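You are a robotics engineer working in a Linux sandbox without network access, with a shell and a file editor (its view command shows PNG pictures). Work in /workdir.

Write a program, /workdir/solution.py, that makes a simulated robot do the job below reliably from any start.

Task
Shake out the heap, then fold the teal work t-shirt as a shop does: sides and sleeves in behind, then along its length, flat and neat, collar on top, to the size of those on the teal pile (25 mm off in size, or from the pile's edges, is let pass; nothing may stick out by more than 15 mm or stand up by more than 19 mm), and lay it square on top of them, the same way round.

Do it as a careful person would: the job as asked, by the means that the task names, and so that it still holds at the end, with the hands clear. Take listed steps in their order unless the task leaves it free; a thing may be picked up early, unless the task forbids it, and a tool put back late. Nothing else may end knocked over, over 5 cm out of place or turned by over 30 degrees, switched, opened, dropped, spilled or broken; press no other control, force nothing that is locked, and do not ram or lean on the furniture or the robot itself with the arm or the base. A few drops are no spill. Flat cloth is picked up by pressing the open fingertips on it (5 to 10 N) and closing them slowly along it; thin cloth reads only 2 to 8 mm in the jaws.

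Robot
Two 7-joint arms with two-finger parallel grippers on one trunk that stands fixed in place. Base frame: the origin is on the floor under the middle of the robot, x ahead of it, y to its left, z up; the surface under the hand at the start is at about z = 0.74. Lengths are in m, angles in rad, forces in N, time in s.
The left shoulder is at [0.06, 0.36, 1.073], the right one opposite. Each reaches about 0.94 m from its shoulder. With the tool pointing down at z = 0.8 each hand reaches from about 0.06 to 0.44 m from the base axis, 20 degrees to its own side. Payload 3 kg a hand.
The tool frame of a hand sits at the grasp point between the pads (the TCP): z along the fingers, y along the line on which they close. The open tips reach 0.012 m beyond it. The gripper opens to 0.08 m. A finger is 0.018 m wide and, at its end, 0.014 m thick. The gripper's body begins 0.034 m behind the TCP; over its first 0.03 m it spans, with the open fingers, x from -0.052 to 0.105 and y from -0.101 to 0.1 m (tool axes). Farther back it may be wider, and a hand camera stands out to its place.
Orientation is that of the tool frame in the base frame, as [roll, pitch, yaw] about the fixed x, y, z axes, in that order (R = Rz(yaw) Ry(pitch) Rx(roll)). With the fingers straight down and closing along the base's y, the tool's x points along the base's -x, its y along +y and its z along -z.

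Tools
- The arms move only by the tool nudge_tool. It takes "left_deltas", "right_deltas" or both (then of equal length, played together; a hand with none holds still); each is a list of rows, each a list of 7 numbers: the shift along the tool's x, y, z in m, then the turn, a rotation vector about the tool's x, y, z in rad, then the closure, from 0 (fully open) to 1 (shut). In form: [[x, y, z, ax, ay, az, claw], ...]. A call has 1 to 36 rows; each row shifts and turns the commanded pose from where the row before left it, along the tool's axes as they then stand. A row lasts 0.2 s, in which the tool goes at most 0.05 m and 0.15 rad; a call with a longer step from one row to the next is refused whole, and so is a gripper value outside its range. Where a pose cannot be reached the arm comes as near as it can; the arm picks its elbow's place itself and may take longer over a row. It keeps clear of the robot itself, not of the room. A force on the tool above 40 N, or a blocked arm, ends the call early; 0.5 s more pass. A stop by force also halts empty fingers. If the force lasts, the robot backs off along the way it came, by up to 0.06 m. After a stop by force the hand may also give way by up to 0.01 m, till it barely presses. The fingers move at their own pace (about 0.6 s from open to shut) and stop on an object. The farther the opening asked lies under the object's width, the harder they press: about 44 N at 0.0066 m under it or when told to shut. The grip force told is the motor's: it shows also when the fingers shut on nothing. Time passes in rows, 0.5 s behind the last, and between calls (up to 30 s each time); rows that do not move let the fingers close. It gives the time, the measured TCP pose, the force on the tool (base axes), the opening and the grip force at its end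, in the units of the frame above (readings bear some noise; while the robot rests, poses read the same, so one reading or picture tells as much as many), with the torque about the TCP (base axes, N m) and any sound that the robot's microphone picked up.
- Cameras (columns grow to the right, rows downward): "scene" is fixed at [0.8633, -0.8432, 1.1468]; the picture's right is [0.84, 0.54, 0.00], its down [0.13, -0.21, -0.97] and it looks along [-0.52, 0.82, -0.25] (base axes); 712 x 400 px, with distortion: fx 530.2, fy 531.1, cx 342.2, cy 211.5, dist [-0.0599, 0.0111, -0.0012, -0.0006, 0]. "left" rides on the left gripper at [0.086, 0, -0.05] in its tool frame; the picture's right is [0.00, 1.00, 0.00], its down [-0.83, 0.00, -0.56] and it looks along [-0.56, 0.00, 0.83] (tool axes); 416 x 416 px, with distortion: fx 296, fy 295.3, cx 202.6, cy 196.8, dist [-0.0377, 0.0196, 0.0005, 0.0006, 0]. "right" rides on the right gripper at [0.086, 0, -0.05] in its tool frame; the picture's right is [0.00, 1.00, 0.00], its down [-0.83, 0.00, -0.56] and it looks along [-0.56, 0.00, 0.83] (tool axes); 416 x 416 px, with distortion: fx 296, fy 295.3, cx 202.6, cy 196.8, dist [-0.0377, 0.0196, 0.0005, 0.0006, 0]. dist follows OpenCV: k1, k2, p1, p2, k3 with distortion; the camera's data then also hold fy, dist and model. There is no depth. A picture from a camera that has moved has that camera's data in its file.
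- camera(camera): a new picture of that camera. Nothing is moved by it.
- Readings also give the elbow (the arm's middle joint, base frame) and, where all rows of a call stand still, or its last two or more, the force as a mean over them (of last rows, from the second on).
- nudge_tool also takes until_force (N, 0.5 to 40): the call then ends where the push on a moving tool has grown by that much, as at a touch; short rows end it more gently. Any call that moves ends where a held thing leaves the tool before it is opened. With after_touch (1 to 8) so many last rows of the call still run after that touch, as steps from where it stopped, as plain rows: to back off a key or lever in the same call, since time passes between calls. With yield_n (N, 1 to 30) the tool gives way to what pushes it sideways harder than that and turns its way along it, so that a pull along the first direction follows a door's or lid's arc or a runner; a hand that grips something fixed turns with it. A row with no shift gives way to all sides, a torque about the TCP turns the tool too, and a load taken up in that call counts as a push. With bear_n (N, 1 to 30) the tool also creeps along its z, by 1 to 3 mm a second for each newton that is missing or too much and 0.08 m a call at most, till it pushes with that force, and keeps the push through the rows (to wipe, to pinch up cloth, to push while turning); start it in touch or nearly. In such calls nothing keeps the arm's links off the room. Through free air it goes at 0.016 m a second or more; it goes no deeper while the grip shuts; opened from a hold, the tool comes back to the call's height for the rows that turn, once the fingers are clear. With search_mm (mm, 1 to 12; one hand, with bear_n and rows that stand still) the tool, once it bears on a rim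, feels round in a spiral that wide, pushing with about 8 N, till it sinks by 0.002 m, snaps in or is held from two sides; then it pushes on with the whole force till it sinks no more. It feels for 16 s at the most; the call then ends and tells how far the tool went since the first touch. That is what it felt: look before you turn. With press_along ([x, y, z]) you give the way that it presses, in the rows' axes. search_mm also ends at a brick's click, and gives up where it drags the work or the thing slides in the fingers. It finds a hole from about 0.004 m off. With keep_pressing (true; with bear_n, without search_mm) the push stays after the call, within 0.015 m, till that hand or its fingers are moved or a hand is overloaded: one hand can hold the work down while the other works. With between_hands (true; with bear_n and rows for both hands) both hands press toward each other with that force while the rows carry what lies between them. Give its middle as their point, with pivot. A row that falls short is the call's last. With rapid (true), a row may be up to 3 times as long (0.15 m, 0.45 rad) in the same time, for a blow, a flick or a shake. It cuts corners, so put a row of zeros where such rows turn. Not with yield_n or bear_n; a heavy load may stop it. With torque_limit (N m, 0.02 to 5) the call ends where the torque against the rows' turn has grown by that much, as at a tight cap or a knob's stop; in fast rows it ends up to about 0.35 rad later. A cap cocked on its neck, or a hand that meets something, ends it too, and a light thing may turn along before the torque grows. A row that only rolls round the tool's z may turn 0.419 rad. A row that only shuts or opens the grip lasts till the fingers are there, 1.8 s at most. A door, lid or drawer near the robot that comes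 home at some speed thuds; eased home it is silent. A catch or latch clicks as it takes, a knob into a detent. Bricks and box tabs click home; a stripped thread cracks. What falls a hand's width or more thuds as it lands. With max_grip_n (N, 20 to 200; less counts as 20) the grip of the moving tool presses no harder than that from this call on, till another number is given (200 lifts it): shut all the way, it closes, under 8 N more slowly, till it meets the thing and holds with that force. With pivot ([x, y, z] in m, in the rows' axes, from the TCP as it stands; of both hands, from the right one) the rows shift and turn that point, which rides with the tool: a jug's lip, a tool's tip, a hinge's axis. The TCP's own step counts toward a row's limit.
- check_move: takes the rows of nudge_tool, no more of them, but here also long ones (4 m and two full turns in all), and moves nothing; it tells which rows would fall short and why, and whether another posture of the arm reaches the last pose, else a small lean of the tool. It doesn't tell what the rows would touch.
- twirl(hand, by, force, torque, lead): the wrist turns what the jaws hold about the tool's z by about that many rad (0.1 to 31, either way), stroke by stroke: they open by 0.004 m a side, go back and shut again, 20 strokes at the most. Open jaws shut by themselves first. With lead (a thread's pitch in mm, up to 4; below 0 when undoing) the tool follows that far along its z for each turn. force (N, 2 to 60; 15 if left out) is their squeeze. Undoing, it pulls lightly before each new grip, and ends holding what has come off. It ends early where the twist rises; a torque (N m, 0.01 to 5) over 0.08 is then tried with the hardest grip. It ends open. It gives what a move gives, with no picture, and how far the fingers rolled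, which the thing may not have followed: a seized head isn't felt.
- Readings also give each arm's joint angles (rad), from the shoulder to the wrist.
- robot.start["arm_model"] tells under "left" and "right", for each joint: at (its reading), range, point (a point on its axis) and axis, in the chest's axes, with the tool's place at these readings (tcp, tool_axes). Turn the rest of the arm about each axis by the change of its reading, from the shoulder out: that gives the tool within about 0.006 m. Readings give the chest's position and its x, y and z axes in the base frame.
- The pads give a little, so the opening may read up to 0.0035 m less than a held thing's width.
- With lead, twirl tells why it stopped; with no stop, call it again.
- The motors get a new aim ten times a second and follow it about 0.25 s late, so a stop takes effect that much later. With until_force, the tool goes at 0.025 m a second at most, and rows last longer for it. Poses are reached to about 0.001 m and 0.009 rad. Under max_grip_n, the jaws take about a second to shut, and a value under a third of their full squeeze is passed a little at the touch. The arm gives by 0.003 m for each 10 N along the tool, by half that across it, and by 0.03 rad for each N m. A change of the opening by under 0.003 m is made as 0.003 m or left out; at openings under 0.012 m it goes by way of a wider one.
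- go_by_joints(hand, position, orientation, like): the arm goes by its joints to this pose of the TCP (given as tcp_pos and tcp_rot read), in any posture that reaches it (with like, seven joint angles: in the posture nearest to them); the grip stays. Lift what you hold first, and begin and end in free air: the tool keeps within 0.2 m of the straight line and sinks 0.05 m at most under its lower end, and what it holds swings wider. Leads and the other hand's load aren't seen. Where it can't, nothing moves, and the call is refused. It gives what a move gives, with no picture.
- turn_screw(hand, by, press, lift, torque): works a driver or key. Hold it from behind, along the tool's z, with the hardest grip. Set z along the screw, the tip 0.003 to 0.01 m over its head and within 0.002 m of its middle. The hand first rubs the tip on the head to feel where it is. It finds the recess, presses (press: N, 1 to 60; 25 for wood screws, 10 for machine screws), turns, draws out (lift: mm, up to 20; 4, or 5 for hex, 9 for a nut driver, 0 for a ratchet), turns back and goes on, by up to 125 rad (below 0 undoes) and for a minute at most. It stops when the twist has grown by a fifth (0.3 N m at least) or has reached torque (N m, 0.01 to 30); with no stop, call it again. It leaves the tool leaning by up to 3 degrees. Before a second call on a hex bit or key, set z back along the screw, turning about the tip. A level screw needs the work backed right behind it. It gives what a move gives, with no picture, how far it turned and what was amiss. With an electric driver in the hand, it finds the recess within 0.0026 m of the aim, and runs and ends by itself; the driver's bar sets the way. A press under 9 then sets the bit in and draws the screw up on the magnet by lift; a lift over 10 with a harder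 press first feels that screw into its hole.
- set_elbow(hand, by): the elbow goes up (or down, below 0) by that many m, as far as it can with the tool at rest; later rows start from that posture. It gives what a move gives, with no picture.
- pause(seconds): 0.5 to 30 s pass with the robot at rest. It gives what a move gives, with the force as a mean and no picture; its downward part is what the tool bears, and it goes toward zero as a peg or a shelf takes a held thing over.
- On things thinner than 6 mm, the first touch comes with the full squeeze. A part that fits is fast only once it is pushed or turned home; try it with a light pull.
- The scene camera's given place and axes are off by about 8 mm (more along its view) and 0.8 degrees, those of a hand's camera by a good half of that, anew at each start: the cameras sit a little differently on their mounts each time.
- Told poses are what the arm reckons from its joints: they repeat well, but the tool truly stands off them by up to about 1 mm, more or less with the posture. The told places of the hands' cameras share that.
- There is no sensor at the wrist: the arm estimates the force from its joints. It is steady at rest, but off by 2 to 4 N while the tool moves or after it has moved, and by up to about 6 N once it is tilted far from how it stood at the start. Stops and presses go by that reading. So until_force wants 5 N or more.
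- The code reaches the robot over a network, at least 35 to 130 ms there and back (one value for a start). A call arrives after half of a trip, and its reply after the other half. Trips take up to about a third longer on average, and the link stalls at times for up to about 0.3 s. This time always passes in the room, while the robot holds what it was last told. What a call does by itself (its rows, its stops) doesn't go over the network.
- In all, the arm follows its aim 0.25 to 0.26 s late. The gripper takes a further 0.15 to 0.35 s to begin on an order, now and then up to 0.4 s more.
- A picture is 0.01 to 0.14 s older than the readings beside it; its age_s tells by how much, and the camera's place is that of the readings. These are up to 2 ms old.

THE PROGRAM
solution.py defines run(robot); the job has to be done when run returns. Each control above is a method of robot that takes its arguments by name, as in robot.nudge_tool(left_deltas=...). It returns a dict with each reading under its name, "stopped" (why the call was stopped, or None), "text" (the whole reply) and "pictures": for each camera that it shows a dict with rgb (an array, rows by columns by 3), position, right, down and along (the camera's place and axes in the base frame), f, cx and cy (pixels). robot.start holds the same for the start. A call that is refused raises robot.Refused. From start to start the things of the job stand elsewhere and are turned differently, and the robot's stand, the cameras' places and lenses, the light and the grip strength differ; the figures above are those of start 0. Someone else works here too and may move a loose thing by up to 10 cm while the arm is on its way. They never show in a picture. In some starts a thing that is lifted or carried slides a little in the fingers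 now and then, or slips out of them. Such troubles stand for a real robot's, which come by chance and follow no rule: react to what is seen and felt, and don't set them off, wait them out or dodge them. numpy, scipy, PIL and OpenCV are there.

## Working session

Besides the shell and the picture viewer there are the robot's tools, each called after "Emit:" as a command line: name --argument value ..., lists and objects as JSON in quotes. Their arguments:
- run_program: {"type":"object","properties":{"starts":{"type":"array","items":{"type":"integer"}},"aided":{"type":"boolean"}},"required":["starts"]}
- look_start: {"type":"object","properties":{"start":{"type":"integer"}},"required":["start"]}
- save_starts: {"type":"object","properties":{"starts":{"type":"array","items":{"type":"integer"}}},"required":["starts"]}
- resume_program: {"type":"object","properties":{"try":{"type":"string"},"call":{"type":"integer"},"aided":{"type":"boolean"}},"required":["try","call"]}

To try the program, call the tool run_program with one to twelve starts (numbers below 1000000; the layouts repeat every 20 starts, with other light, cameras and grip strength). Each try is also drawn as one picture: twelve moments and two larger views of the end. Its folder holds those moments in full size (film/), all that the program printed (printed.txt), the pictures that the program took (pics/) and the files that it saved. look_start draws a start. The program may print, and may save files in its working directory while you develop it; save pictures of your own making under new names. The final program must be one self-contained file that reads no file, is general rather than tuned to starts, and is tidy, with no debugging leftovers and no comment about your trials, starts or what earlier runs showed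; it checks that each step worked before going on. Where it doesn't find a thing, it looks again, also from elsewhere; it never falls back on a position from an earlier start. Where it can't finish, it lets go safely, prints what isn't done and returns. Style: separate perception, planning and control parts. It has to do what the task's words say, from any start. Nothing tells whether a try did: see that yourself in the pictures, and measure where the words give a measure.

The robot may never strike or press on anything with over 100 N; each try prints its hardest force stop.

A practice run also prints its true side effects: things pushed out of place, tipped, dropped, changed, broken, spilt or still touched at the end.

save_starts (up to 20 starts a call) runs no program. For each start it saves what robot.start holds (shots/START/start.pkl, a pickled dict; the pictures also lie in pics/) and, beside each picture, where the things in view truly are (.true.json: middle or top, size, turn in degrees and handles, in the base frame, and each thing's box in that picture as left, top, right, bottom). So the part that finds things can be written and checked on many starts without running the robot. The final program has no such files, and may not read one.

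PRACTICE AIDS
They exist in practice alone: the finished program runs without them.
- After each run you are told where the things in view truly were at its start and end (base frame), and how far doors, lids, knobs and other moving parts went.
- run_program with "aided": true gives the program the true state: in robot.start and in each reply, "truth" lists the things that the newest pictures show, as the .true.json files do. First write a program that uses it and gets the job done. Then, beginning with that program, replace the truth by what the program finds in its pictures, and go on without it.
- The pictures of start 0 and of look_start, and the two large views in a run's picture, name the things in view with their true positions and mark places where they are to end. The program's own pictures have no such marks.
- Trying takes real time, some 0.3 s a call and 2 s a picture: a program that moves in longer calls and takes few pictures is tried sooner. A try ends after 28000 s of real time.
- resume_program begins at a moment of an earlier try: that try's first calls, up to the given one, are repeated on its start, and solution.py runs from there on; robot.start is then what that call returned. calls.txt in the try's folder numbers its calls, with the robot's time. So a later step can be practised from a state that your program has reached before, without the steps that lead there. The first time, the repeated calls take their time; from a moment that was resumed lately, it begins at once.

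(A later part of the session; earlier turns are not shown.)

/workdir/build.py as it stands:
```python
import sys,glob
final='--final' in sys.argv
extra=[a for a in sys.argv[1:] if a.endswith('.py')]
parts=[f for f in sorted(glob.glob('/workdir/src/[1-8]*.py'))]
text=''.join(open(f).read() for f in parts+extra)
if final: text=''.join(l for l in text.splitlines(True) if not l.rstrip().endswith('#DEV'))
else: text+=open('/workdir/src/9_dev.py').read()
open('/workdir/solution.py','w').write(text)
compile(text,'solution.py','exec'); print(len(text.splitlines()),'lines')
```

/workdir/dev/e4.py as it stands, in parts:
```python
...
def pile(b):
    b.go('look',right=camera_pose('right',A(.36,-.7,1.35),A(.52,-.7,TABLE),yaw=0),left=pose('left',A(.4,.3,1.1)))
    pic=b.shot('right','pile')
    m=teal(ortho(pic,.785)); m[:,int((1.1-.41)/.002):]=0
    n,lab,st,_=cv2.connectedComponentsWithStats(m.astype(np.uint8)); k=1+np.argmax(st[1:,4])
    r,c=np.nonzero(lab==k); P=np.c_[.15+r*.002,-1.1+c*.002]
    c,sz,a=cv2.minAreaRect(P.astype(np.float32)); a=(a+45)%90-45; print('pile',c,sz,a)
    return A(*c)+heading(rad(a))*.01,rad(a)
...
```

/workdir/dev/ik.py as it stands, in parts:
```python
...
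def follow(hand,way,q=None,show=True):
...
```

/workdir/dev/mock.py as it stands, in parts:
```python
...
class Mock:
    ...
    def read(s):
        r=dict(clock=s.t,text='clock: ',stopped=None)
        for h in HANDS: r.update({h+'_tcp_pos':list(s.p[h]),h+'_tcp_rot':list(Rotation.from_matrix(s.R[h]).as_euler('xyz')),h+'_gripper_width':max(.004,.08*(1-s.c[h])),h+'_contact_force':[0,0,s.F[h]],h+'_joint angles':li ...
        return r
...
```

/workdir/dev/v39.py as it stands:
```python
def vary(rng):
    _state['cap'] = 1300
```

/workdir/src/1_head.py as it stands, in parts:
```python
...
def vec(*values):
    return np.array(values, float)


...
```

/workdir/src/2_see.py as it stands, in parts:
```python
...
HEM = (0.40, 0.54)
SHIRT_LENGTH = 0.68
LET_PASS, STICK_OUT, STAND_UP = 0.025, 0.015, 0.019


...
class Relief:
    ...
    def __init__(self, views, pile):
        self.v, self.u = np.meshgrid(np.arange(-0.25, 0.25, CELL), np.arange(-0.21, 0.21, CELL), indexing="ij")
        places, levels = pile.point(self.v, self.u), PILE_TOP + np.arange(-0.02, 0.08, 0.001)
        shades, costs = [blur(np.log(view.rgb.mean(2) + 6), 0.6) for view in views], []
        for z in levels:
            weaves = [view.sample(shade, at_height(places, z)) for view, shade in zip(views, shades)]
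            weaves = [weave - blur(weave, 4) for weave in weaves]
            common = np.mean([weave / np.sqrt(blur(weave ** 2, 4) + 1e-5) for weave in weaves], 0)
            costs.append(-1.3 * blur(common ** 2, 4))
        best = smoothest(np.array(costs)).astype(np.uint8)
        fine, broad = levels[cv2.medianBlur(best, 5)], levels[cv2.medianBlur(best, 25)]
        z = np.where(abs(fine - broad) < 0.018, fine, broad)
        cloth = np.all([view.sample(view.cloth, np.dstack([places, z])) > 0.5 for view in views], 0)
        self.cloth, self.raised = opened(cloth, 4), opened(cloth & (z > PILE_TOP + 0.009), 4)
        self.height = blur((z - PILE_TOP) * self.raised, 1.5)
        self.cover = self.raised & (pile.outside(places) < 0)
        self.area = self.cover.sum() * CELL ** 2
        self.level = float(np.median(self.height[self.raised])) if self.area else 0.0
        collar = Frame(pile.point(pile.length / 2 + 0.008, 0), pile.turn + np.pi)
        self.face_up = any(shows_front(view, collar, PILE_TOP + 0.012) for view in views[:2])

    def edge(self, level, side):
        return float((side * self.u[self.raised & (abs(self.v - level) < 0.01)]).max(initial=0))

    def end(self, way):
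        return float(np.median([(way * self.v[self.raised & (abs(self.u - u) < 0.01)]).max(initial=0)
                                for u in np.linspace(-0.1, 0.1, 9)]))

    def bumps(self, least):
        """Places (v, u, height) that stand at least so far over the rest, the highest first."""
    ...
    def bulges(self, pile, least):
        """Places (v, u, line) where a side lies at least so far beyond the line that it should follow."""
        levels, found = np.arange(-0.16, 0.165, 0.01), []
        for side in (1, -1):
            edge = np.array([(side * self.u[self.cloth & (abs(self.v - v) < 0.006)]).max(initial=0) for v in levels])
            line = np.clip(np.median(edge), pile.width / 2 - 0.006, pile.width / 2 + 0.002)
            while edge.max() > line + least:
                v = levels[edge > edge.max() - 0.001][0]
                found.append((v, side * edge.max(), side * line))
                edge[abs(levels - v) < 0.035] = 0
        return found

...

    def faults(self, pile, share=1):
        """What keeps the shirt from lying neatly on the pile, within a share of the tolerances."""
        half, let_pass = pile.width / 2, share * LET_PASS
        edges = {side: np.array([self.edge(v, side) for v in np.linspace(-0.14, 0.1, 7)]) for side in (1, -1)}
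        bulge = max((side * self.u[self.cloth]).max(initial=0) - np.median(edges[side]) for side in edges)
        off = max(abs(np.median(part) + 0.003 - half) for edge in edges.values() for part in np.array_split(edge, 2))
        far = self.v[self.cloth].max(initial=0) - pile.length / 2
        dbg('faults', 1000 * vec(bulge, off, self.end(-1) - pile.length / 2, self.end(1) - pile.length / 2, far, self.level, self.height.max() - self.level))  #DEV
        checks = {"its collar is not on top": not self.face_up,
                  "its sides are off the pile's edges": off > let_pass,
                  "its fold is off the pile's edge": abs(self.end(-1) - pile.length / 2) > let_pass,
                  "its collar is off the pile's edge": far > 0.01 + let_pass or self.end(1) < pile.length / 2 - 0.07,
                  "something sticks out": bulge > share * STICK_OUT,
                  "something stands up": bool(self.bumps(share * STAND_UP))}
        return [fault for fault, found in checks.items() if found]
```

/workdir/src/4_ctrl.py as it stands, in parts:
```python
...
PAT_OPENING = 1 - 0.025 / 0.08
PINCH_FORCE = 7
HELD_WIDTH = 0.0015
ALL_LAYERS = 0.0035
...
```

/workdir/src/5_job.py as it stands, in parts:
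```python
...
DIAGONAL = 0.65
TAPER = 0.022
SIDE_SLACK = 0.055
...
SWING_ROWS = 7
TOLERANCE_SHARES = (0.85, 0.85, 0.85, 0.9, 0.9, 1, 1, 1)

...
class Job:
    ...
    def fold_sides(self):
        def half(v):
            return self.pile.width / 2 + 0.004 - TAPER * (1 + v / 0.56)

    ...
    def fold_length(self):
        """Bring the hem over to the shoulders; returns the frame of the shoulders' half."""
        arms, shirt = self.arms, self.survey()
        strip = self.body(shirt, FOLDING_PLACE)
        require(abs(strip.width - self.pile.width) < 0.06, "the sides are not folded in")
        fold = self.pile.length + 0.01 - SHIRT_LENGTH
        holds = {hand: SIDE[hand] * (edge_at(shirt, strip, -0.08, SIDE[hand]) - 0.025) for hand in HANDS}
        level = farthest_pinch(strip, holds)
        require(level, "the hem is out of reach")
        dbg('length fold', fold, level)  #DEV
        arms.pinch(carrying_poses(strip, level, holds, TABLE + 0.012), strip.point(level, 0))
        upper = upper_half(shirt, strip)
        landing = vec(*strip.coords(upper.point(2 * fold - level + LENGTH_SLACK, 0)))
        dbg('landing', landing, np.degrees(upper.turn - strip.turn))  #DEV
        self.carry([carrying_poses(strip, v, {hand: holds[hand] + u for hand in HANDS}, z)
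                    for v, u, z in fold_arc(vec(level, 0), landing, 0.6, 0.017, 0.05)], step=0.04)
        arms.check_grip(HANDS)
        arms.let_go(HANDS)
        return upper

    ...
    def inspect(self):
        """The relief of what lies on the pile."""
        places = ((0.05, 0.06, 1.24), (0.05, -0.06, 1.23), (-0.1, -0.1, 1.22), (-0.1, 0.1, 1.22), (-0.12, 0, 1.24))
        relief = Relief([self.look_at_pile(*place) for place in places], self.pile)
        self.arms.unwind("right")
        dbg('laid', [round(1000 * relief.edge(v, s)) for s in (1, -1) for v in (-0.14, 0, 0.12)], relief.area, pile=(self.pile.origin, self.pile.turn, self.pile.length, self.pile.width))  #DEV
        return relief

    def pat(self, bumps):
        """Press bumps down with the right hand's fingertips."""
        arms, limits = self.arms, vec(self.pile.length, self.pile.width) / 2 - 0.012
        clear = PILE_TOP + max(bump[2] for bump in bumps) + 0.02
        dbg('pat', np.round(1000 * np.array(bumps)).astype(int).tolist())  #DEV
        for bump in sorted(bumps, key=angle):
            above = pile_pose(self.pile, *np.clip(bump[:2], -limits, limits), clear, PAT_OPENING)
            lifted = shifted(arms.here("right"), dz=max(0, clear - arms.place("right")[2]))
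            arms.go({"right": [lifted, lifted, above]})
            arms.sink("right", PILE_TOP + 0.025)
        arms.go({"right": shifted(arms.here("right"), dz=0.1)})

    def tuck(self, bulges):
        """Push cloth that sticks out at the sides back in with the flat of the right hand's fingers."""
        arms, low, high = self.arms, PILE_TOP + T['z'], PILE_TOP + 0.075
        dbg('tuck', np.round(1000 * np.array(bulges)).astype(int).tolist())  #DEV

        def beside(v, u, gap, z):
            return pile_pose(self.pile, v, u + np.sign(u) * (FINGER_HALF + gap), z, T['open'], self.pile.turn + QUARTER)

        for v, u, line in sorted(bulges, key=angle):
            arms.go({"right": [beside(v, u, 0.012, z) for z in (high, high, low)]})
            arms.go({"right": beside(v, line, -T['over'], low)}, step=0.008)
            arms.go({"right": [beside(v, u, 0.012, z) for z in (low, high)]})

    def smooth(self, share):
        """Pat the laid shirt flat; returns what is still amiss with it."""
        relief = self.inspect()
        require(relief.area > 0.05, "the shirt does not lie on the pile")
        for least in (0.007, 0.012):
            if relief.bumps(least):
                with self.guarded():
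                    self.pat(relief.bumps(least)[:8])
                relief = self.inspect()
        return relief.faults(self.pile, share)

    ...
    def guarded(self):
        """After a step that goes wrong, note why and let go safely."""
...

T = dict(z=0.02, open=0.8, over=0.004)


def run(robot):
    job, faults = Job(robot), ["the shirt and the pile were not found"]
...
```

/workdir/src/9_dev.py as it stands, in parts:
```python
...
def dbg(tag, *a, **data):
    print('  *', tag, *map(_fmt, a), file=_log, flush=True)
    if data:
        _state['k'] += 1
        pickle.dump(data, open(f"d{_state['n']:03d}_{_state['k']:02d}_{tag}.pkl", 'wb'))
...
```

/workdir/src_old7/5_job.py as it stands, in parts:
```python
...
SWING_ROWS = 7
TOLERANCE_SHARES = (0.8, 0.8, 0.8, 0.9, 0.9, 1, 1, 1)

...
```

View /workdir/dev/v.png

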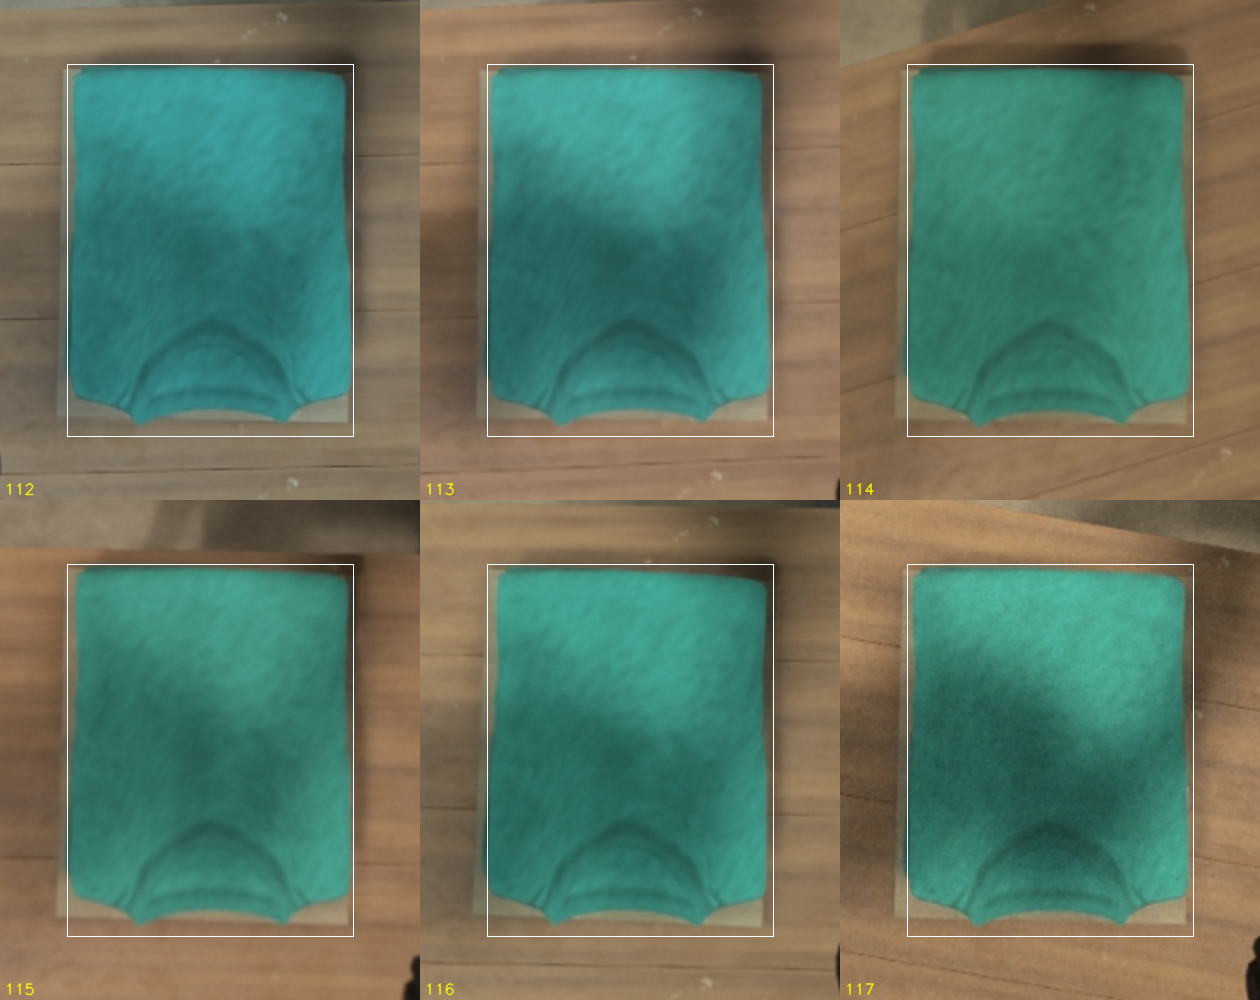

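```bash
cd /workdir; python3 - <<'E'
def sub(path, pairs):
    t=open(path).read()
    for a,b,*n in pairs:
        assert t.count(a)==(n[0] if n else 1),(path,a,t.count(a))
        t=t.replace(a,b)
    open(path,'w').write(t)
t=open('src/2_see.py').read()
i=t.index("    def faults(self, pile, share=1):")
t=t[:i]+'''    def faults(self, pile, share=1):
        """What keeps the shirt from lying neatly on the pile, within a share of the tolerances."""
        let_pass, v, u = share * LET_PASS, self.v[self.cloth], self.u[self.cloth]
        edges = np.array([[self.edge(level, side) for level in np.linspace(-0.14, 0.1, 7)] for side in (1, -1)])
        lines, outermost = np.median(edges, 1), vec(u.max(), -u.min())
        size = vec(np.ptp(v) - pile.length - COLLAR_TIPS, lines.sum() - pile.width, outermost.sum() - pile.width)
        sides = [np.median(part, 1) + 0.003 - pile.width / 2 for part in np.array_split(edges, 2, 1)]
        dbg('faults', 1000 * size, 1000 * np.ravel(sides), 1000 * vec(*(outermost - lines)), 1000 * vec(self.end(-1) - pile.length / 2, self.end(1) - pile.length / 2, v.max() - pile.length / 2, self.level, self.height.max() - self.level))  #DEV
        checks = {"its collar is not on top": not self.face_up,
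                  "it is not of the pile's size": abs(size).max() > let_pass,
                  "its sides are off the pile's edges": np.abs(sides).max() > let_pass,
                  "its fold is off the pile's edge": abs(self.end(-1) - pile.length / 2) > let_pass,
                  "its collar is off the pile's edge": abs(v.max() - pile.length / 2 - COLLAR_TIPS) > let_pass
                  or self.end(1) < pile.length / 2 - 0.07,
                  "something sticks out": max(outermost - lines) > share * STICK_OUT,
                  "something stands up": bool(self.bumps(share * STAND_UP))}
        return [fault for fault, found in checks.items() if found]

'''
open('src/2_see.py','w').write(t)
sub('src/2_see.py',[
("pile.width / 2 - 0.006, pile.width / 2 + 0.002)","pile.width / 2 - 0.005, pile.width / 2 + 0.001)"),
("SHIRT_LENGTH = 0.68\n","SHIRT_LENGTH = 0.68\nCOLLAR_TIPS = 0.01\n"),
("pile.length / 2 + 0.008, 0)","pile.length / 2 + 0.008, 0)"),
])
sub('src/5_job.py',[
("T = dict(z=0.02, open=0.8, over=0.004)\n\n\n",""),
("PILE_TOP + T['z']","PILE_TOP + 0.02"),("T['open']","TUCK_OPENING"),("-T['over']","0.002"),
("TAPER = 0.022","TAPER = 0.02"),("self.pile.width / 2 + 0.004 - TAPER","self.pile.width / 2 + 0.002 - TAPER"),
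("fold = self.pile.length + 0.01 - SHIRT_LENGTH","fold = self.pile.length + COLLAR_TIPS - SHIRT_LENGTH"),
("(0.85, 0.85, 0.85, 0.9, 0.9, 1, 1, 1)","(0.8, 0.8, 0.8, 0.9, 0.9, 1, 1, 1)"),
('''"""Pat the laid shirt flat; returns''','''"""Pat the laid shirt flat and square its sides; returns'''),
("""        for least in (0.007, 0.012):
            if relief.bumps(least):
                with self.guarded():
                    self.pat(relief.bumps(least)[:8])
                relief = self.inspect()
""","""        for high, wide in ((0.007, 0.005), (0.012, 0.007), (0.014, 0.009)):
            if relief.bumps(high):
                with self.guarded():
                    self.pat(relief.bumps(high)[:8])
                relief = self.inspect()
            if relief.bulges(self.pile, wide):
                with self.guarded():
                    self.tuck(relief.bulges(self.pile, wide))
                relief = self.inspect()
"""),
])
sub('src/4_ctrl.py',[("PINCH_FORCE = 7\n","TUCK_OPENING = 1 - 0.016 / 0.08\nPINCH_FORCE = 7\n")])
E
sed -i 's/1300/2400/' dev/v39.py; python3 build.py dev/v39.py && python3 dev/mock.py runs/041_start116 2>&1 | tail; grep -E "\* (TROUBLE|FAULTS|faults|returned|tuck|pat)" /tmp/mock/log.txt; grep -E "tuck|^#" -A1 runs/042_start113/log.txt | grep -A1 "tuck<" | cut -c1-150 | head -40
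```

```text
1525 lines
Setback: the hem does not lie out
Setback: the hem does not lie out
Setback: the hem does not lie out
Setback: the hem does not lie out
Setback: the hem does not lie out
Setback: the hem does not lie out
Setback: the hem does not lie out
Not done: the shirt does not lie folded on the pile
clock 997.9999999999964
  * pat [[-110, 120, 45], [-150, -114, 39], [-40, 118, 39], [28, 118, 39], [124, 118, 35], [70, -10, 33], [-164, -52, 33]]
  * tuck [[60, -150, -140], [110, -150, -140]]
  * pat [[-110, 120, 45], [-150, -114, 39], [-40, 118, 39], [28, 118, 39]]
  * tuck [[60, -150, -140], [110, -150, -140]]
  * pat [[-110, 120, 45]]
  * tuck [[60, -150, -140], [110, -150, -140]]
  * faults [-5.921 -9.058  0.942] [-6.529 -1.529 -7.529 10.471] [2. 8.] [-2.96  -2.96   5.04  25.403 19.369]
  * FAULTS [something stands up]
  * returned [-9.045  0.389] -3.839
  * TROUBLE the hem does not lie out
  * FAULTS [the shirt does not lie folded on the pile]
  * TROUBLE the hem does not lie out
  * FAULTS [the shirt does not lie folded on the pile]
  * TROUBLE the hem does not lie out
  * FAULTS [the shirt does not lie folded on the pile]
  * TROUBLE the hem does not lie out
  * FAULTS [the shirt does not lie folded on the pile]
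  * TROUBLE the hem does not lie out
  * FAULTS [the shirt does not lie folded on the pile]
  * TROUBLE the hem does not lie out
  * FAULTS [the shirt does not lie folded on the pile]
  * TROUBLE the hem does not lie out
  * FAULTS [the shirt does not lie folded on the pile]
#11 tuck<run t=402.1 real=1049  
    r p=[ 0.582 -0.598  0.806] F=[-0.2, 0.4, 0.0] w=0.0161 q=[-0.5, 0.5, 0.0, 2.1, -0.1, 0.5, -2.2]
#12 tuck<run t=403.6 real=1055  
    r p=[ 0.579 -0.573  0.805] F=[0.7, -1.9, 1.3] w=0.0161 q=[-0.4, 0.5, 0.1, 2.2, -0.1, 0.5, -2.1]
#13 tuck<run t=404.8 real=1061  
    r p=[ 0.582 -0.595  0.86 ] F=[0.0, 0.6, -0.4] w=0.0161 q=[-0.5, 0.4, 0.1, 2.1, -0.0, 0.6, -2.2]
#14 tuck<run t=406.1 real=1062  
    r p=[ 0.622 -0.586  0.805] F=[-1.1, 1.1, 0.0] w=0.0161 q=[-0.5, 0.6, 0.1, 2.0, -0.1, 0.6, -2.1]
#15 tuck<run t=407.3 real=1067  
    r p=[ 0.617 -0.565  0.805] F=[0.4, -1.2, 1.1] w=0.0161 q=[-0.4, 0.6, 0.1, 2.0, -0.1, 0.5, -2.1]
#16 tuck<run t=408.6 real=1073  
    r p=[ 0.622 -0.586  0.859] F=[-0.3, 0.8, 0.4] w=0.0161 q=[-0.5, 0.5, 0.1, 2.0, -0.1, 0.7, -2.1]
#17 tuck<run t=409.9 real=1074  
    r p=[ 0.662 -0.578  0.806] F=[-0.4, 1.1, 1.1] w=0.0161 q=[-0.4, 0.7, 0.1, 1.9, -0.1, 0.6, -2.1]
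#18 tuck<run t=411.1 real=1079  
    r p=[ 0.655 -0.556  0.805] F=[1.4, -0.7, 0.4] w=0.0161 q=[-0.4, 0.6, 0.1, 1.9, -0.1, 0.6, -2.1]
#19 tuck<run t=412.4 real=1084  
    r p=[ 0.662 -0.577  0.86 ] F=[0.3, -0.4, -0.3] w=0.0161 q=[-0.4, 0.6, 0.1, 1.9, -0.1, 0.7, -2.1]
#20 tuck<run t=415.2 real=1087  
    r p=[ 0.55  -0.249  0.806] F=[1.5, -0.1, 1.5] w=0.0161 q=[-0.0, 0.4, 0.2, 2.4, -0.2, 0.4, -1.4]
#21 tuck<run t=416.8 real=1094  
    r p=[ 0.557 -0.284  0.805] F=[-0.8, 0.3, 2.0] w=0.0161 q=[-0.1, 0.4, 0.2, 2.4, -0.2, 0.4, -1.5]
#22 tuck<run t=418.0 real=1100  
    r p=[ 0.549 -0.249  0.86 ] F=[1.6, 1.0, -0.3] w=0.0161 q=[-0.1, 0.2, 0.3, 2.4, -0.1, 0.5, -1.5]
#23 tuck<run t=419.6 real=1102  
    r p=[ 0.483 -0.273  0.806] F=[-0.4, 0.4, 1.3] w=0.0161 q=[-0.1, 0.3, 0.2, 2.6, -0.2, 0.3, -1.4]
#24 tuck<run t=421.0 real=1109  
    r p=[ 0.489 -0.298  0.805] F=[0.6, 1.4, 0.4] w=0.0161 q=[-0.1, 0.3, 0.2, 2.6, -0.2, 0.3, -1.5]
#25 tuck<run t=422.2 real=1114  
    r p=[ 0.482 -0.272  0.859] F=[-0.7, 1.3, -0.8] w=0.0161 q=[-0.1, 0.1, 0.3, 2.6, -0.1, 0.4, -1.5]
#26 tuck<run t=423.6 real=1115  
    r p=[ 0.446 -0.284  0.806] F=[0.3, 0.8, 0.1] w=0.0161 q=[-0.1, 0.2, 0.2, 2.7, -0.2, 0.2, -1.5]
#27 tuck<run t=424.8 real=1120  
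    r p=[ 0.45  -0.306  0.805] F=[0.1, 1.0, 0.5] w=0.0161 q=[-0.1, 0.2, 0.2, 2.7, -0.2, 0.2, -1.5]
#28 tuck<run t=426.0 real=1125  
    r p=[ 0.444 -0.284  0.86 ] F=[-0.1, 1.0, -0.2] w=0.0161 q=[-0.1, -0.0, 0.3, 2.8, 0.0, 0.4, -1.6]
```

```bash
cd /workdir; python3 - <<'E'
def sub(path, pairs):
    t=open(path).read()
    for a,b,*n in pairs:
        assert t.count(a)==(n[0] if n else 1),(path,a,t.count(a))
        t=t.replace(a,b)
    open(path,'w').write(t)
sub('src/2_see.py',[
('''"""Places (v, u, line) where a side lies at least so far beyond the line that it should follow."""''',
 '''"""Places (v, u, line) toward the free end where a side lies at least so far beyond the line that it should follow."""'''),
("""            while edge.max() > line + least:
""","""            edge[levels < -0.065] = 0
            while edge.max() > line + least:
"""),
])
E
python3 build.py dev/v39.py && python3 dev/mock.py runs/041_start115 2>&1 | tail -3
```

```text
1526 lines
Setback: the shirt does not open
The shirt lies folded on the pile.
clock 611.0000000000006
```

Emit:
run_program --starts '[124,125,126,127,128,129,130,131,132,133,134,138]' --aided false

```text
start 124: the program ran to its end; ended at 437 s after 204 calls; force stops 0; side effects: none; picture: runs/043_start124/film.png
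truly, at the start (base frame, m): teal work t-shirt middle [0.531, -0.265, 0.781], its own corners (two of the hem, then the upper outer ends) [[0.626, -0.252, 0.749], [0.523, -0.287, 0.741], [0.617, -0.158, 0.748], [0.606, -0.329, 0.741]], the middle of its top edge [0.425, -0.231, 0.744], 12% lying open; folded teal t-shirt middle [0.514, -0.659, 0.778], turned -92.0 degrees; folded teal t-shirt middle [0.519, -0.67, 0.758], turned -95.0 degrees; laundry board middle [0.513, -0.665, 0.744], turned -93.0 degrees
truly, at the end (base frame, m): teal work t-shirt middle [0.499, -0.662, 0.8], its own corners (two of the hem, then the upper outer ends) [[0.648, -0.581, 0.802], [0.617, -0.739, 0.798], [0.586, -0.747, 0.805], [0.59, -0.606, 0.808]], the middle of its top edge [0.683, -0.657, 0.79], 29% lying open
The shirt lies folded on the pile.

start 125: the program ran to its end; ended at 1272 s after 560 calls; force stops 0; side effects: none; picture: runs/043_start125/film.png
truly, at the start (base frame, m): teal work t-shirt middle [0.531, -0.265, 0.781], its own corners (two of the hem, then the upper outer ends) [[0.626, -0.252, 0.749], [0.523, -0.287, 0.741], [0.617, -0.158, 0.748], [0.606, -0.329, 0.741]], the middle of its top edge [0.425, -0.231, 0.744], 12% lying open; folded teal t-shirt middle [0.504, -0.653, 0.778], turned -76.0 degrees; folded teal t-shirt middle [0.508, -0.656, 0.758], turned -79.0 degrees; laundry board middle [0.505, -0.659, 0.744], turned -78.0 degrees
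truly, at the end (base frame, m): teal work t-shirt middle [0.488, -0.653, 0.799], its own corners (two of the hem, then the upper outer ends) [[0.598, -0.514, 0.796], [0.638, -0.713, 0.796], [0.601, -0.693, 0.802], [0.572, -0.562, 0.794]], the middle of its top edge [0.669, -0.625, 0.79], 30% lying open
The shirt lies folded on the pile.

start 126: the program ran to its end; ended at 1077 s after 488 calls; force stops 0; side effects: none; picture: runs/043_start126/film.png
truly, at the start (base frame, m): teal work t-shirt middle [0.531, -0.265, 0.781], its own corners (two of the hem, then the upper outer ends) [[0.626, -0.252, 0.749], [0.523, -0.287, 0.741], [0.617, -0.158, 0.748], [0.606, -0.329, 0.741]], the middle of its top edge [0.425, -0.231, 0.744], 12% lying open; folded teal t-shirt middle [0.507, -0.707, 0.778], turned -80.0 degrees
truly, at the end (base frame, m): teal work t-shirt middle [0.494, -0.706, 0.8], its own corners (two of the hem, then the upper outer ends) [[0.625, -0.585, 0.798], [0.624, -0.78, 0.797], [0.618, -0.793, 0.798], [0.578, -0.652, 0.794]], the middle of its top edge [0.674, -0.653, 0.79], 30% lying open
The shirt lies folded on the pile.

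start 127: the program ran to its end; ended at 467 s after 213 calls; force stops 0; side effects: none; picture: runs/043_start127/film.png
truly, at the start (base frame, m): teal work t-shirt middle [0.531, -0.265, 0.781], its own corners (two of the hem, then the upper outer ends) [[0.626, -0.252, 0.749], [0.523, -0.287, 0.741], [0.617, -0.158, 0.748], [0.606, -0.329, 0.741]], the middle of its top edge [0.425, -0.231, 0.744], 12% lying open
truly, at the end (base frame, m): teal work t-shirt middle [0.462, -0.672, 0.801], its own corners (two of the hem, then the upper outer ends) [[0.611, -0.576, 0.796], [0.578, -0.779, 0.794], [0.562, -0.812, 0.809], [0.545, -0.653, 0.806]], the middle of its top edge [0.645, -0.647, 0.79], 29% lying open
The shirt lies folded on the pile.

start 128: the program ran to its end; ended at 404 s after 182 calls; force stops 0; side effects: none; picture: runs/043_start128/film.png
truly, at the start (base frame, m): teal work t-shirt middle [0.531, -0.265, 0.781], its own corners (two of the hem, then the upper outer ends) [[0.626, -0.252, 0.749], [0.523, -0.287, 0.741], [0.617, -0.158, 0.748], [0.606, -0.329, 0.741]], the middle of its top edge [0.425, -0.231, 0.744], 12% lying open; folded teal t-shirt middle [0.491, -0.651, 0.778], turned -91.0 degrees; folded teal t-shirt middle [0.497, -0.66, 0.758], turned -93.0 degrees; laundry board middle [0.491, -0.656, 0.744], turned -92.0 degrees
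truly, at the end (base frame, m): teal work t-shirt middle [0.476, -0.646, 0.8], its own corners (two of the hem, then the upper outer ends) [[0.626, -0.571, 0.795], [0.595, -0.741, 0.796], [0.573, -0.75, 0.799], [0.565, -0.606, 0.794]], the middle of its top edge [0.661, -0.649, 0.79], 30% lying open
The shirt lies folded on the pile.

start 129: the program ran to its end; ended at 972 s after 420 calls; force stops 4, the hardest at 42 N; side effects: none; picture: runs/043_start129/film.png
truly, at the start (base frame, m): teal work t-shirt middle [0.531, -0.265, 0.781], its own corners (two of the hem, then the upper outer ends) [[0.626, -0.252, 0.749], [0.523, -0.287, 0.741], [0.617, -0.158, 0.748], [0.606, -0.329, 0.741]], the middle of its top edge [0.425, -0.231, 0.744], 12% lying open; folded teal t-shirt middle [0.506, -0.747, 0.778], turned -85.0 degrees; folded teal t-shirt middle [0.511, -0.749, 0.758], turned -87.0 degrees; laundry board middle [0.506, -0.753, 0.744], turned -86.0 degrees
truly, at the end (base frame, m): teal work t-shirt middle [0.499, -0.744, 0.8], its own corners (two of the hem, then the upper outer ends) [[0.624, -0.646, 0.794], [0.638, -0.861, 0.797], [0.616, -0.847, 0.802], [0.58, -0.682, 0.795]], the middle of its top edge [0.681, -0.709, 0.79], 30% lying open
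Setback: stopped in row 2 (left hand): the arm was blocked (arm near the other arm); the commanded pose is now the measured one
The shirt lies folded on the pile.

start 130: the program ran to its end; ended at 465 s after 209 calls; force stops 0; side effects: none; picture: runs/043_start130/film.png
truly, at the start (base frame, m): teal work t-shirt middle [0.531, -0.265, 0.781], its own corners (two of the hem, then the upper outer ends) [[0.626, -0.253, 0.749], [0.523, -0.287, 0.741], [0.617, -0.158, 0.748], [0.606, -0.33, 0.741]], the middle of its top edge [0.425, -0.231, 0.744], 12% lying open; folded teal t-shirt middle [0.477, -0.681, 0.778], turned -89.0 degrees; folded teal t-shirt middle [0.483, -0.688, 0.758], turned -91.0 degrees; laundry board middle [0.477, -0.686, 0.744], turned -90.0 degrees
truly, at the end (base frame, m): teal work t-shirt middle [0.455, -0.68, 0.8], its own corners (two of the hem, then the upper outer ends) [[0.616, -0.582, 0.795], [0.591, -0.761, 0.795], [0.548, -0.756, 0.804], [0.531, -0.651, 0.801]], the middle of its top edge [0.634, -0.689, 0.79], 29% lying open
The shirt lies folded on the pile.

start 131: the program ran to its end; ended at 444 s after 195 calls; force stops 0; side effects: none; picture: runs/043_start131/film.png
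truly, at the start (base frame, m): teal work t-shirt middle [0.519, -0.235, 0.781], its own corners (two of the hem, then the upper outer ends) [[0.424, -0.248, 0.749], [0.527, -0.213, 0.741], [0.433, -0.342, 0.748], [0.444, -0.171, 0.741]], the middle of its top edge [0.625, -0.269, 0.744], 12% lying open; folded teal t-shirt middle [0.489, -0.74, 0.778], turned -83.0 degrees
truly, at the end (base frame, m): teal work t-shirt middle [0.482, -0.754, 0.799], its own corners (two of the hem, then the upper outer ends) [[0.624, -0.642, 0.799], [0.618, -0.831, 0.799], [0.6, -0.858, 0.801], [0.537, -0.718, 0.797]], the middle of its top edge [0.658, -0.718, 0.79], 30% lying open
The shirt lies folded on the pile.

start 132: the program ran to its end; ended at 414 s after 187 calls; force stops 0; side effects: none; picture: runs/043_start132/film.png
truly, at the start (base frame, m): teal work t-shirt middle [0.519, -0.235, 0.781], its own corners (two of the hem, then the upper outer ends) [[0.424, -0.248, 0.749], [0.527, -0.213, 0.741], [0.433, -0.342, 0.748], [0.444, -0.171, 0.741]], the middle of its top edge [0.625, -0.269, 0.744], 12% lying open; folded teal t-shirt middle [0.523, -0.676, 0.778], turned -91.0 degrees; folded teal t-shirt middle [0.528, -0.687, 0.758], turned -94.0 degrees; laundry board middle [0.523, -0.682, 0.744], turned -92.0 degrees
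truly, at the end (base frame, m): teal work t-shirt middle [0.51, -0.676, 0.8], its own corners (two of the hem, then the upper outer ends) [[0.659, -0.585, 0.794], [0.629, -0.754, 0.802], [0.601, -0.781, 0.8], [0.593, -0.63, 0.801]], the middle of its top edge [0.69, -0.676, 0.79], 29% lying open
The shirt lies folded on the pile.

start 133: the program ran to its end; ended at 491 s after 225 calls; force stops 0; side effects: none; picture: runs/043_start133/film.png
truly, at the start (base frame, m): teal work t-shirt middle [0.531, -0.265, 0.781], its own corners (two of the hem, then the upper outer ends) [[0.626, -0.253, 0.749], [0.523, -0.287, 0.741], [0.617, -0.158, 0.748], [0.606, -0.33, 0.741]], the middle of its top edge [0.425, -0.231, 0.744], 12% lying open; folded teal t-shirt middle [0.528, -0.678, 0.778], turned -92.0 degrees; folded teal t-shirt middle [0.533, -0.689, 0.758], turned -94.0 degrees; laundry board middle [0.527, -0.684, 0.744], turned -93.0 degrees
truly, at the end (base frame, m): teal work t-shirt middle [0.514, -0.688, 0.801], its own corners (two of the hem, then the upper outer ends) [[0.665, -0.62, 0.794], [0.638, -0.756, 0.797], [0.567, -0.733, 0.794], [0.607, -0.66, 0.811]], the middle of its top edge [0.694, -0.686, 0.79], 28% lying open
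The shirt lies folded on the pile.

start 134: the program ran to its end; ended at 436 s after 205 calls; force stops 0; side effects: none; picture: runs/043_start134/film.png
truly, at the start (base frame, m): teal work t-shirt middle [0.519, -0.235, 0.781], its own corners (two of the hem, then the upper outer ends) [[0.424, -0.248, 0.749], [0.527, -0.213, 0.741], [0.433, -0.342, 0.748], [0.444, -0.171, 0.741]], the middle of its top edge [0.625, -0.269, 0.744], 12% lying open; folded teal t-shirt middle [0.513, -0.711, 0.778], turned -107.0 degrees; folded teal t-shirt middle [0.513, -0.712, 0.758], turned -109.0 degrees; laundry board middle [0.511, -0.717, 0.744], turned -108.0 degrees
truly, at the end (base frame, m): teal work t-shirt middle [0.494, -0.706, 0.799], its own corners (two of the hem, then the upper outer ends) [[0.657, -0.649, 0.794], [0.596, -0.835, 0.794], [0.555, -0.821, 0.798], [0.591, -0.713, 0.798]], the middle of its top edge [0.67, -0.758, 0.79], 30% lying open
The shirt lies folded on the pile.

start 138: the program ran to its end; ended at 1006 s after 456 calls; force stops 0; side effects: none; picture: runs/043_start138/film.png
truly, at the start (base frame, m): teal work t-shirt middle [0.531, -0.265, 0.781], its own corners (two of the hem, then the upper outer ends) [[0.626, -0.252, 0.749], [0.523, -0.287, 0.741], [0.617, -0.158, 0.748], [0.606, -0.329, 0.741]], the middle of its top edge [0.425, -0.231, 0.744], 12% lying open; folded teal t-shirt middle [0.469, -0.703, 0.778], turned -87.0 degrees; folded teal t-shirt middle [0.474, -0.708, 0.758], turned -90.0 degrees; laundry board middle [0.47, -0.708, 0.744], turned -89.0 degrees
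truly, at the end (base frame, m): teal work t-shirt middle [0.455, -0.699, 0.799], its own corners (two of the hem, then the upper outer ends) [[0.599, -0.607, 0.793], [0.593, -0.752, 0.799], [0.54, -0.752, 0.798], [0.565, -0.62, 0.798]], the middle of its top edge [0.637, -0.73, 0.79], 30% lying open
The shirt lies folded on the pile.
```

```bash
cd /workdir; for s in 124 125 126 127 128 129 130 131 132 133 134 138; do echo == $s; grep -E "\* (TROUBLE|FAULTS|faults|returned|CAP|tuck)" runs/043_start$s/log.txt | cut -c1-220; done
```

```text
== 124
  * tuck [[60, -152, -143]]
  * tuck [[50, -150, -142]]
  * faults [ -0.193 -10.836  -4.836] [-9.418  1.582 -9.418  6.582] [2. 4.] [ 0.904 -3.096  6.904 25.93  11.777]
  * FAULTS []
  * returned [-5.492 -7.765] -1.048
== 125
  * tuck [[120, 172, 143], [80, 164, 143], [40, 154, 143], [-30, 152, 143], [0, -188, -143], [40, -184, -143], [-60, -168, -143]]
  * tuck [[110, 164, 143], [70, 150, 143], [0, -190, -143], [40, -184, -143], [-40, -178, -143], [80, -168, -143]]
  * tuck [[100, 158, 143], [0, -190, -143], [40, -182, -143], [-40, -178, -143]]
  * faults [13.413  0.233 60.233] [10.117  4.117  9.117 -4.883] [ 8. 52.] [-3.294  6.706 22.706 24.695 10.745]
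  * FAULTS [it is not of the pile's size, something sticks out]
  * returned [ 3.43  -1.328] 1.352
  * tuck [[90, 150, 138], [130, 150, 138], [40, 144, 138], [70, -148, -143]]
  * tuck [[90, 146, 138], [130, 146, 138]]
  * faults [ 1.413 -1.767  8.233] [-4.883  3.117  1.117  5.117] [6. 4.] [ 2.706 -9.294  6.706 24.833  8.112]
  * FAULTS []
  * returned [-10.513  -4.947] -1.977
== 126
  * tuck [[130, 172, 143], [30, 160, 143], [80, 160, 143], [-10, 154, 143], [30, -154, -137], [-10, -150, -137]]
  * tuck [[130, 166, 143], [90, 152, 143]]
  * tuck [[130, 160, 143]]
  * faults [18.92  -6.783 19.217] [ 2.608 -8.392  8.608 -7.392] [14. 12.] [  2.46  -21.54   22.46   23.48   12.282]
  * FAULTS [something sticks out]
  * returned [2.129 3.668] -0.637
  * tuck [[120, 148, 140], [80, 146, 140]]
  * faults [12.92  -8.783  3.217] [-4.392 -2.392  2.608 -1.392] [6. 6.] [  0.46  -19.54   16.46   24.174   8.901]
  * FAULTS []
  * returned [-8.796  3.041] -0.104
== 127
  * tuck [[70, 144, 138], [130, 144, 138], [70, -156, -135], [30, -152, -135], [-10, -146, -135]]
  * tuck [[-20, -144, -135]]
  * faults [ 6.329 -2.452  5.548] [-2.226 -8.226  2.774  2.774] [4. 4.] [-2.836 -6.836 13.164 25.006  9.901]
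  * FAULTS []
  * returned [-7.872  3.044] -0.883
== 128
  * faults [ 2. -2.  6.] [ 3.  4. -2.  2.] [4. 4.] [-1.    -1.    11.    23.956 13.366]
  * FAULTS []
  * returned [-6.194 10.463] -1.610
== 129
  * TROUBLE stopped in row 2 (left hand): the arm was blocked (arm near the other arm); the commanded pose is now the measured one
  * FAULTS [the shirt does not lie folded on the pile]
  * returned [-1.34   5.499] -0.360
  * tuck [[120, 148, 142], [70, -142, -137]]
  * tuck [[130, 150, 142]]
  * faults [11.643 -7.196 -1.196] [-1.598 -4.598  5.402 -4.598] [4. 2.] [ 0.822  0.822 14.822 24.37  12.626]
  * FAULTS []
  * returned [-3.588 13.166] 4.024
== 130
  * tuck [[110, 150, 136]]
  * tuck [[120, 146, 136]]
  * faults [ -4. -12.  -6.] [-4. -3. -2. -0.] [4. 2.] [  6.    -16.     -2.     26.002  10.9  ]
  * FAULTS []
  * returned [-13.441  -3.362] -2.565
== 131
  * tuck [[60, -152, -143], [0, -150, -143], [100, -150, -143], [-40, -148, -143], [140, -148, -143]]
  * faults [1.615 2.873 8.873] [-0.563  7.437  1.437  9.437] [4. 2.] [-2.193 -4.193  9.807 23.9    9.617]
  * FAULTS []
  * returned [ 0.444 -2.488] -1.313
== 132
  * tuck [[100, 150, 135]]
  * faults [  0. -14.  -8.] [-5. -7. -1. -5.] [4. 2.] [-4.    -2.    10.    25.704  8.902]
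  * FAULTS []
  * returned [-4.97  -0.725] -0.310
== 133
  * tuck [[90, -158, -140], [40, -154, -140], [130, -148, -140]]
  * tuck [[50, -148, -140], [90, -148, -140]]
  * faults [  1.63  -14.622  -6.622] [-15.311  -1.311 -14.311   9.689] [2. 6.] [ 0.815 -9.185  8.815 26.555  8.443]
  * FAULTS []
  * returned [ -4.578 -13.055] -2.781
== 134
  * tuck [[30, 142, 136], [70, 142, 136], [80, -146, -136]]
  * tuck [[60, -144, -136]]
  * faults [  2.53  -16.344  -2.344] [-2.172 -8.172 -2.172  1.828] [ 4. 10.] [ 5.265 -8.735  3.265 24.382  9.449]
  * FAULTS []
  * returned [-9.109 -2.508] 0.205
== 138
  * tuck [[90, 146, 140], [140, 146, 140]]
  * faults [  6.764 -12.678   3.322] [-2.339 -6.339  0.661 -7.339] [ 4. 12.] [ 0.382  0.382 16.382 25.24  11.412]
  * FAULTS [something sticks out]
  * returned [-2.616  2.808] -0.521
  * tuck [[90, 154, 135], [40, 146, 135], [60, -148, -141], [100, -148, -141]]
  * faults [-1.236 -0.678  7.322] [-3.339  4.661  0.661  8.661] [6. 2.] [ 0.382 -9.618  6.382 23.04   9.489]
  * FAULTS []
  * returned [-4.471 -7.875] -2.613
```

```bash
cd /workdir; grep -n -B8 -A8 -E "passed its limit|was blocked" runs/043_start129/log.txt | cut -c1-240 | head -90
```

```text
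315-    r p=[ 0.599 -0.212  0.759] F=[-2.7, 1.2, 6.3] w=0.004 q=[-0.1, 0.6, 0.3, 2.1, -0.5, 0.5, -1.2]
316-#121 carry<turn_onto_pile t=309.2 real=1724  
317-    l p=[ 0.687 -0.331  1.191] F=[2.8, -1.3, -1.3] w=0.0044 q=[1.1, 1.2, -0.8, 0.5, -0.2, 0.4, -0.4] 
318-    r p=[ 0.728 -0.514  1.192] F=[-0.3, 2.2, -3.6] w=0.0038 q=[-0.6, 0.1, 0.3, 1.8, 0.4, 0.7, -2.3]
319-#122 carry<turn_onto_pile t=315.0 real=1792  
320-    l p=[ 0.346 -0.413  0.84 ] F=[2.3, -2.3, 1.6] w=0.004 q=[1.3, 1.0, -0.0, 1.4, 0.4, 0.2, -0.4] 
321-    r p=[ 0.382 -0.598  0.84 ] F=[0.6, 1.6, -1.3] w=0.0038 q=[-0.7, 0.1, 0.0, 2.7, -0.0, 0.3, -2.4]
322-    NOTE left hand out of reach, approached as far as the arm can: row 22 (row 22: the arm would meet the other arm; short by 0.007 m and 0.0 rad)
323:#123 carry<turn_onto_pile t=316.4 real=1809 stopped in row 2 (left hand): the arm was blocked (arm near the other arm); the commanded pose is now the measured one 
324-    l p=[ 0.329 -0.418  0.836] F=[0.7, -0.9, -1.3] w=0.004 q=[1.3, 1.0, -0.0, 1.4, 0.3, 0.2, -0.4] 
325-    r p=[ 0.372 -0.6    0.836] F=[-0.7, 0.8, -1.4] w=0.0038 q=[-0.7, 0.1, 0.0, 2.7, -0.0, 0.3, -2.4]
326:  * TROUBLE stopped in row 2 (left hand): the arm was blocked (arm near the other arm); the commanded pose is now the measured one
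327-  * gap 0.187 [39, 39] [-0.231  0.973  0.001]
328-#124 part<put_down t=317.2 real=1823  
329-    l p=[ 0.326 -0.39   0.837] F=[1.8, -10.9, 0.5] w=0.0038 q=[1.2, 0.9, 0.0, 1.5, 0.3, 0.1, -0.4]
330-#125 part<put_down t=318.1 real=1835  
331-    r p=[ 0.377 -0.621  0.833] F=[-6.8, 25.2, -0.8] w=0.0038 q=[-0.7, 0.1, 0.0, 2.7, -0.0, 0.4, -2.5]
332-  * gap 0.232 [39, 39] [-0.219  0.975  0.025]
333:#126 part<put_down t=319.3 real=1851 stopped in row 1 (left hand): the force on the tool passed its limit at 40 N (the readings are from after the stop); the commanded pose is now the measured one 
334-    l p=[ 0.321 -0.375  0.844] F=[4.9, -18.4, -2.8] w=0.0034 q=[1.2, 0.9, 0.1, 1.6, 0.3, -0.0, -0.5]
335-#127 part<put_down t=320.2 real=1860  
336-    l p=[ 0.32  -0.367  0.841] F=[6.2, -29.8, -2.4] w=0.0034 q=[1.2, 0.8, 0.1, 1.7, 0.3, -0.0, -0.5]
337:#128 part<put_down t=321.2 real=1871 stopped in row 1 (left hand): the force on the tool passed its limit at 42 N (the readings are from after the stop); the commanded pose is now the measured one 
338-    r p=[ 0.374 -0.616  0.825] F=[-3.6, 17.7, 0.2] w=0.0036 q=[-0.7, 0.1, 0.0, 2.7, 0.0, 0.4, -2.5]
339-#129 part<put_down t=322.0 real=1880  
340-    r p=[ 0.377 -0.631  0.828] F=[-6.7, 30.7, 0.4] w=0.0036 q=[-0.7, 0.2, 0.0, 2.6, 0.0, 0.4, -2.5]
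341-  * gap 0.249 [34, 5] [ 0.978  0.21  -0.008]
342-#130 part<put_down t=323.0 real=1891  
343-    l p=[ 0.347 -0.372  0.845] F=[1.4, -31.4, -2.8] w=0.0032 q=[1.1, 0.9, 0.1, 1.6, 0.3, -0.0, -0.5]
344-  * gap 0.261 [39, 39] [-0.122  0.99   0.065]
345:#131 part<put_down t=324.0 real=1905 stopped in row 1 (left hand): the force on the tool passed its limit at 41 N (the readings are from after the stop); the commanded pose is now the measured one 
346-    l p=[ 0.344 -0.365  0.849] F=[2.3, -13.4, -2.6] w=0.0027 q=[1.1, 0.9, 0.2, 1.7, 0.3, -0.0, -0.5]
347-#132 part<put_down t=324.8 real=1914  
348-    l p=[ 0.342 -0.348  0.848] F=[5.1, -29.9, -1.3] w=0.0027 q=[1.0, 0.8, 0.2, 1.7, 0.3, -0.1, -0.5]
349:#133 part<put_down t=325.8 real=1928 stopped in row 1 (left hand): the force on the tool passed its limit at 41 N (the readings are from after the stop); the commanded pose is now the measured one 
350-    r p=[ 0.375 -0.628  0.822] F=[-2.8, 13.4, -0.1] w=0.0021 q=[-0.7, 0.2, 0.0, 2.6, 0.0, 0.5, -2.6]
351-#134 part<put_down t=326.7 real=1937  
352-    r p=[ 0.379 -0.644  0.824] F=[-3.5, 24.0, 0.0] w=0.0021 q=[-0.7, 0.2, 0.0, 2.6, 0.0, 0.5, -2.6]
353-  * gap 0.274 [36, 4] [ 0.985  0.169 -0.009]
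354-#135 part<put_down t=327.5 real=1948  
355-    l p=[ 0.366 -0.354  0.851] F=[2.2, -27.4, -2.7] w=0.0027 q=[1.0, 0.9, 0.3, 1.7, 0.3, -0.1, -0.6]
356-  * gap 0.291 [39, 39] [-0.049  0.995  0.092]
357-#136 let_go<put_down t=330.7 real=1976  
```

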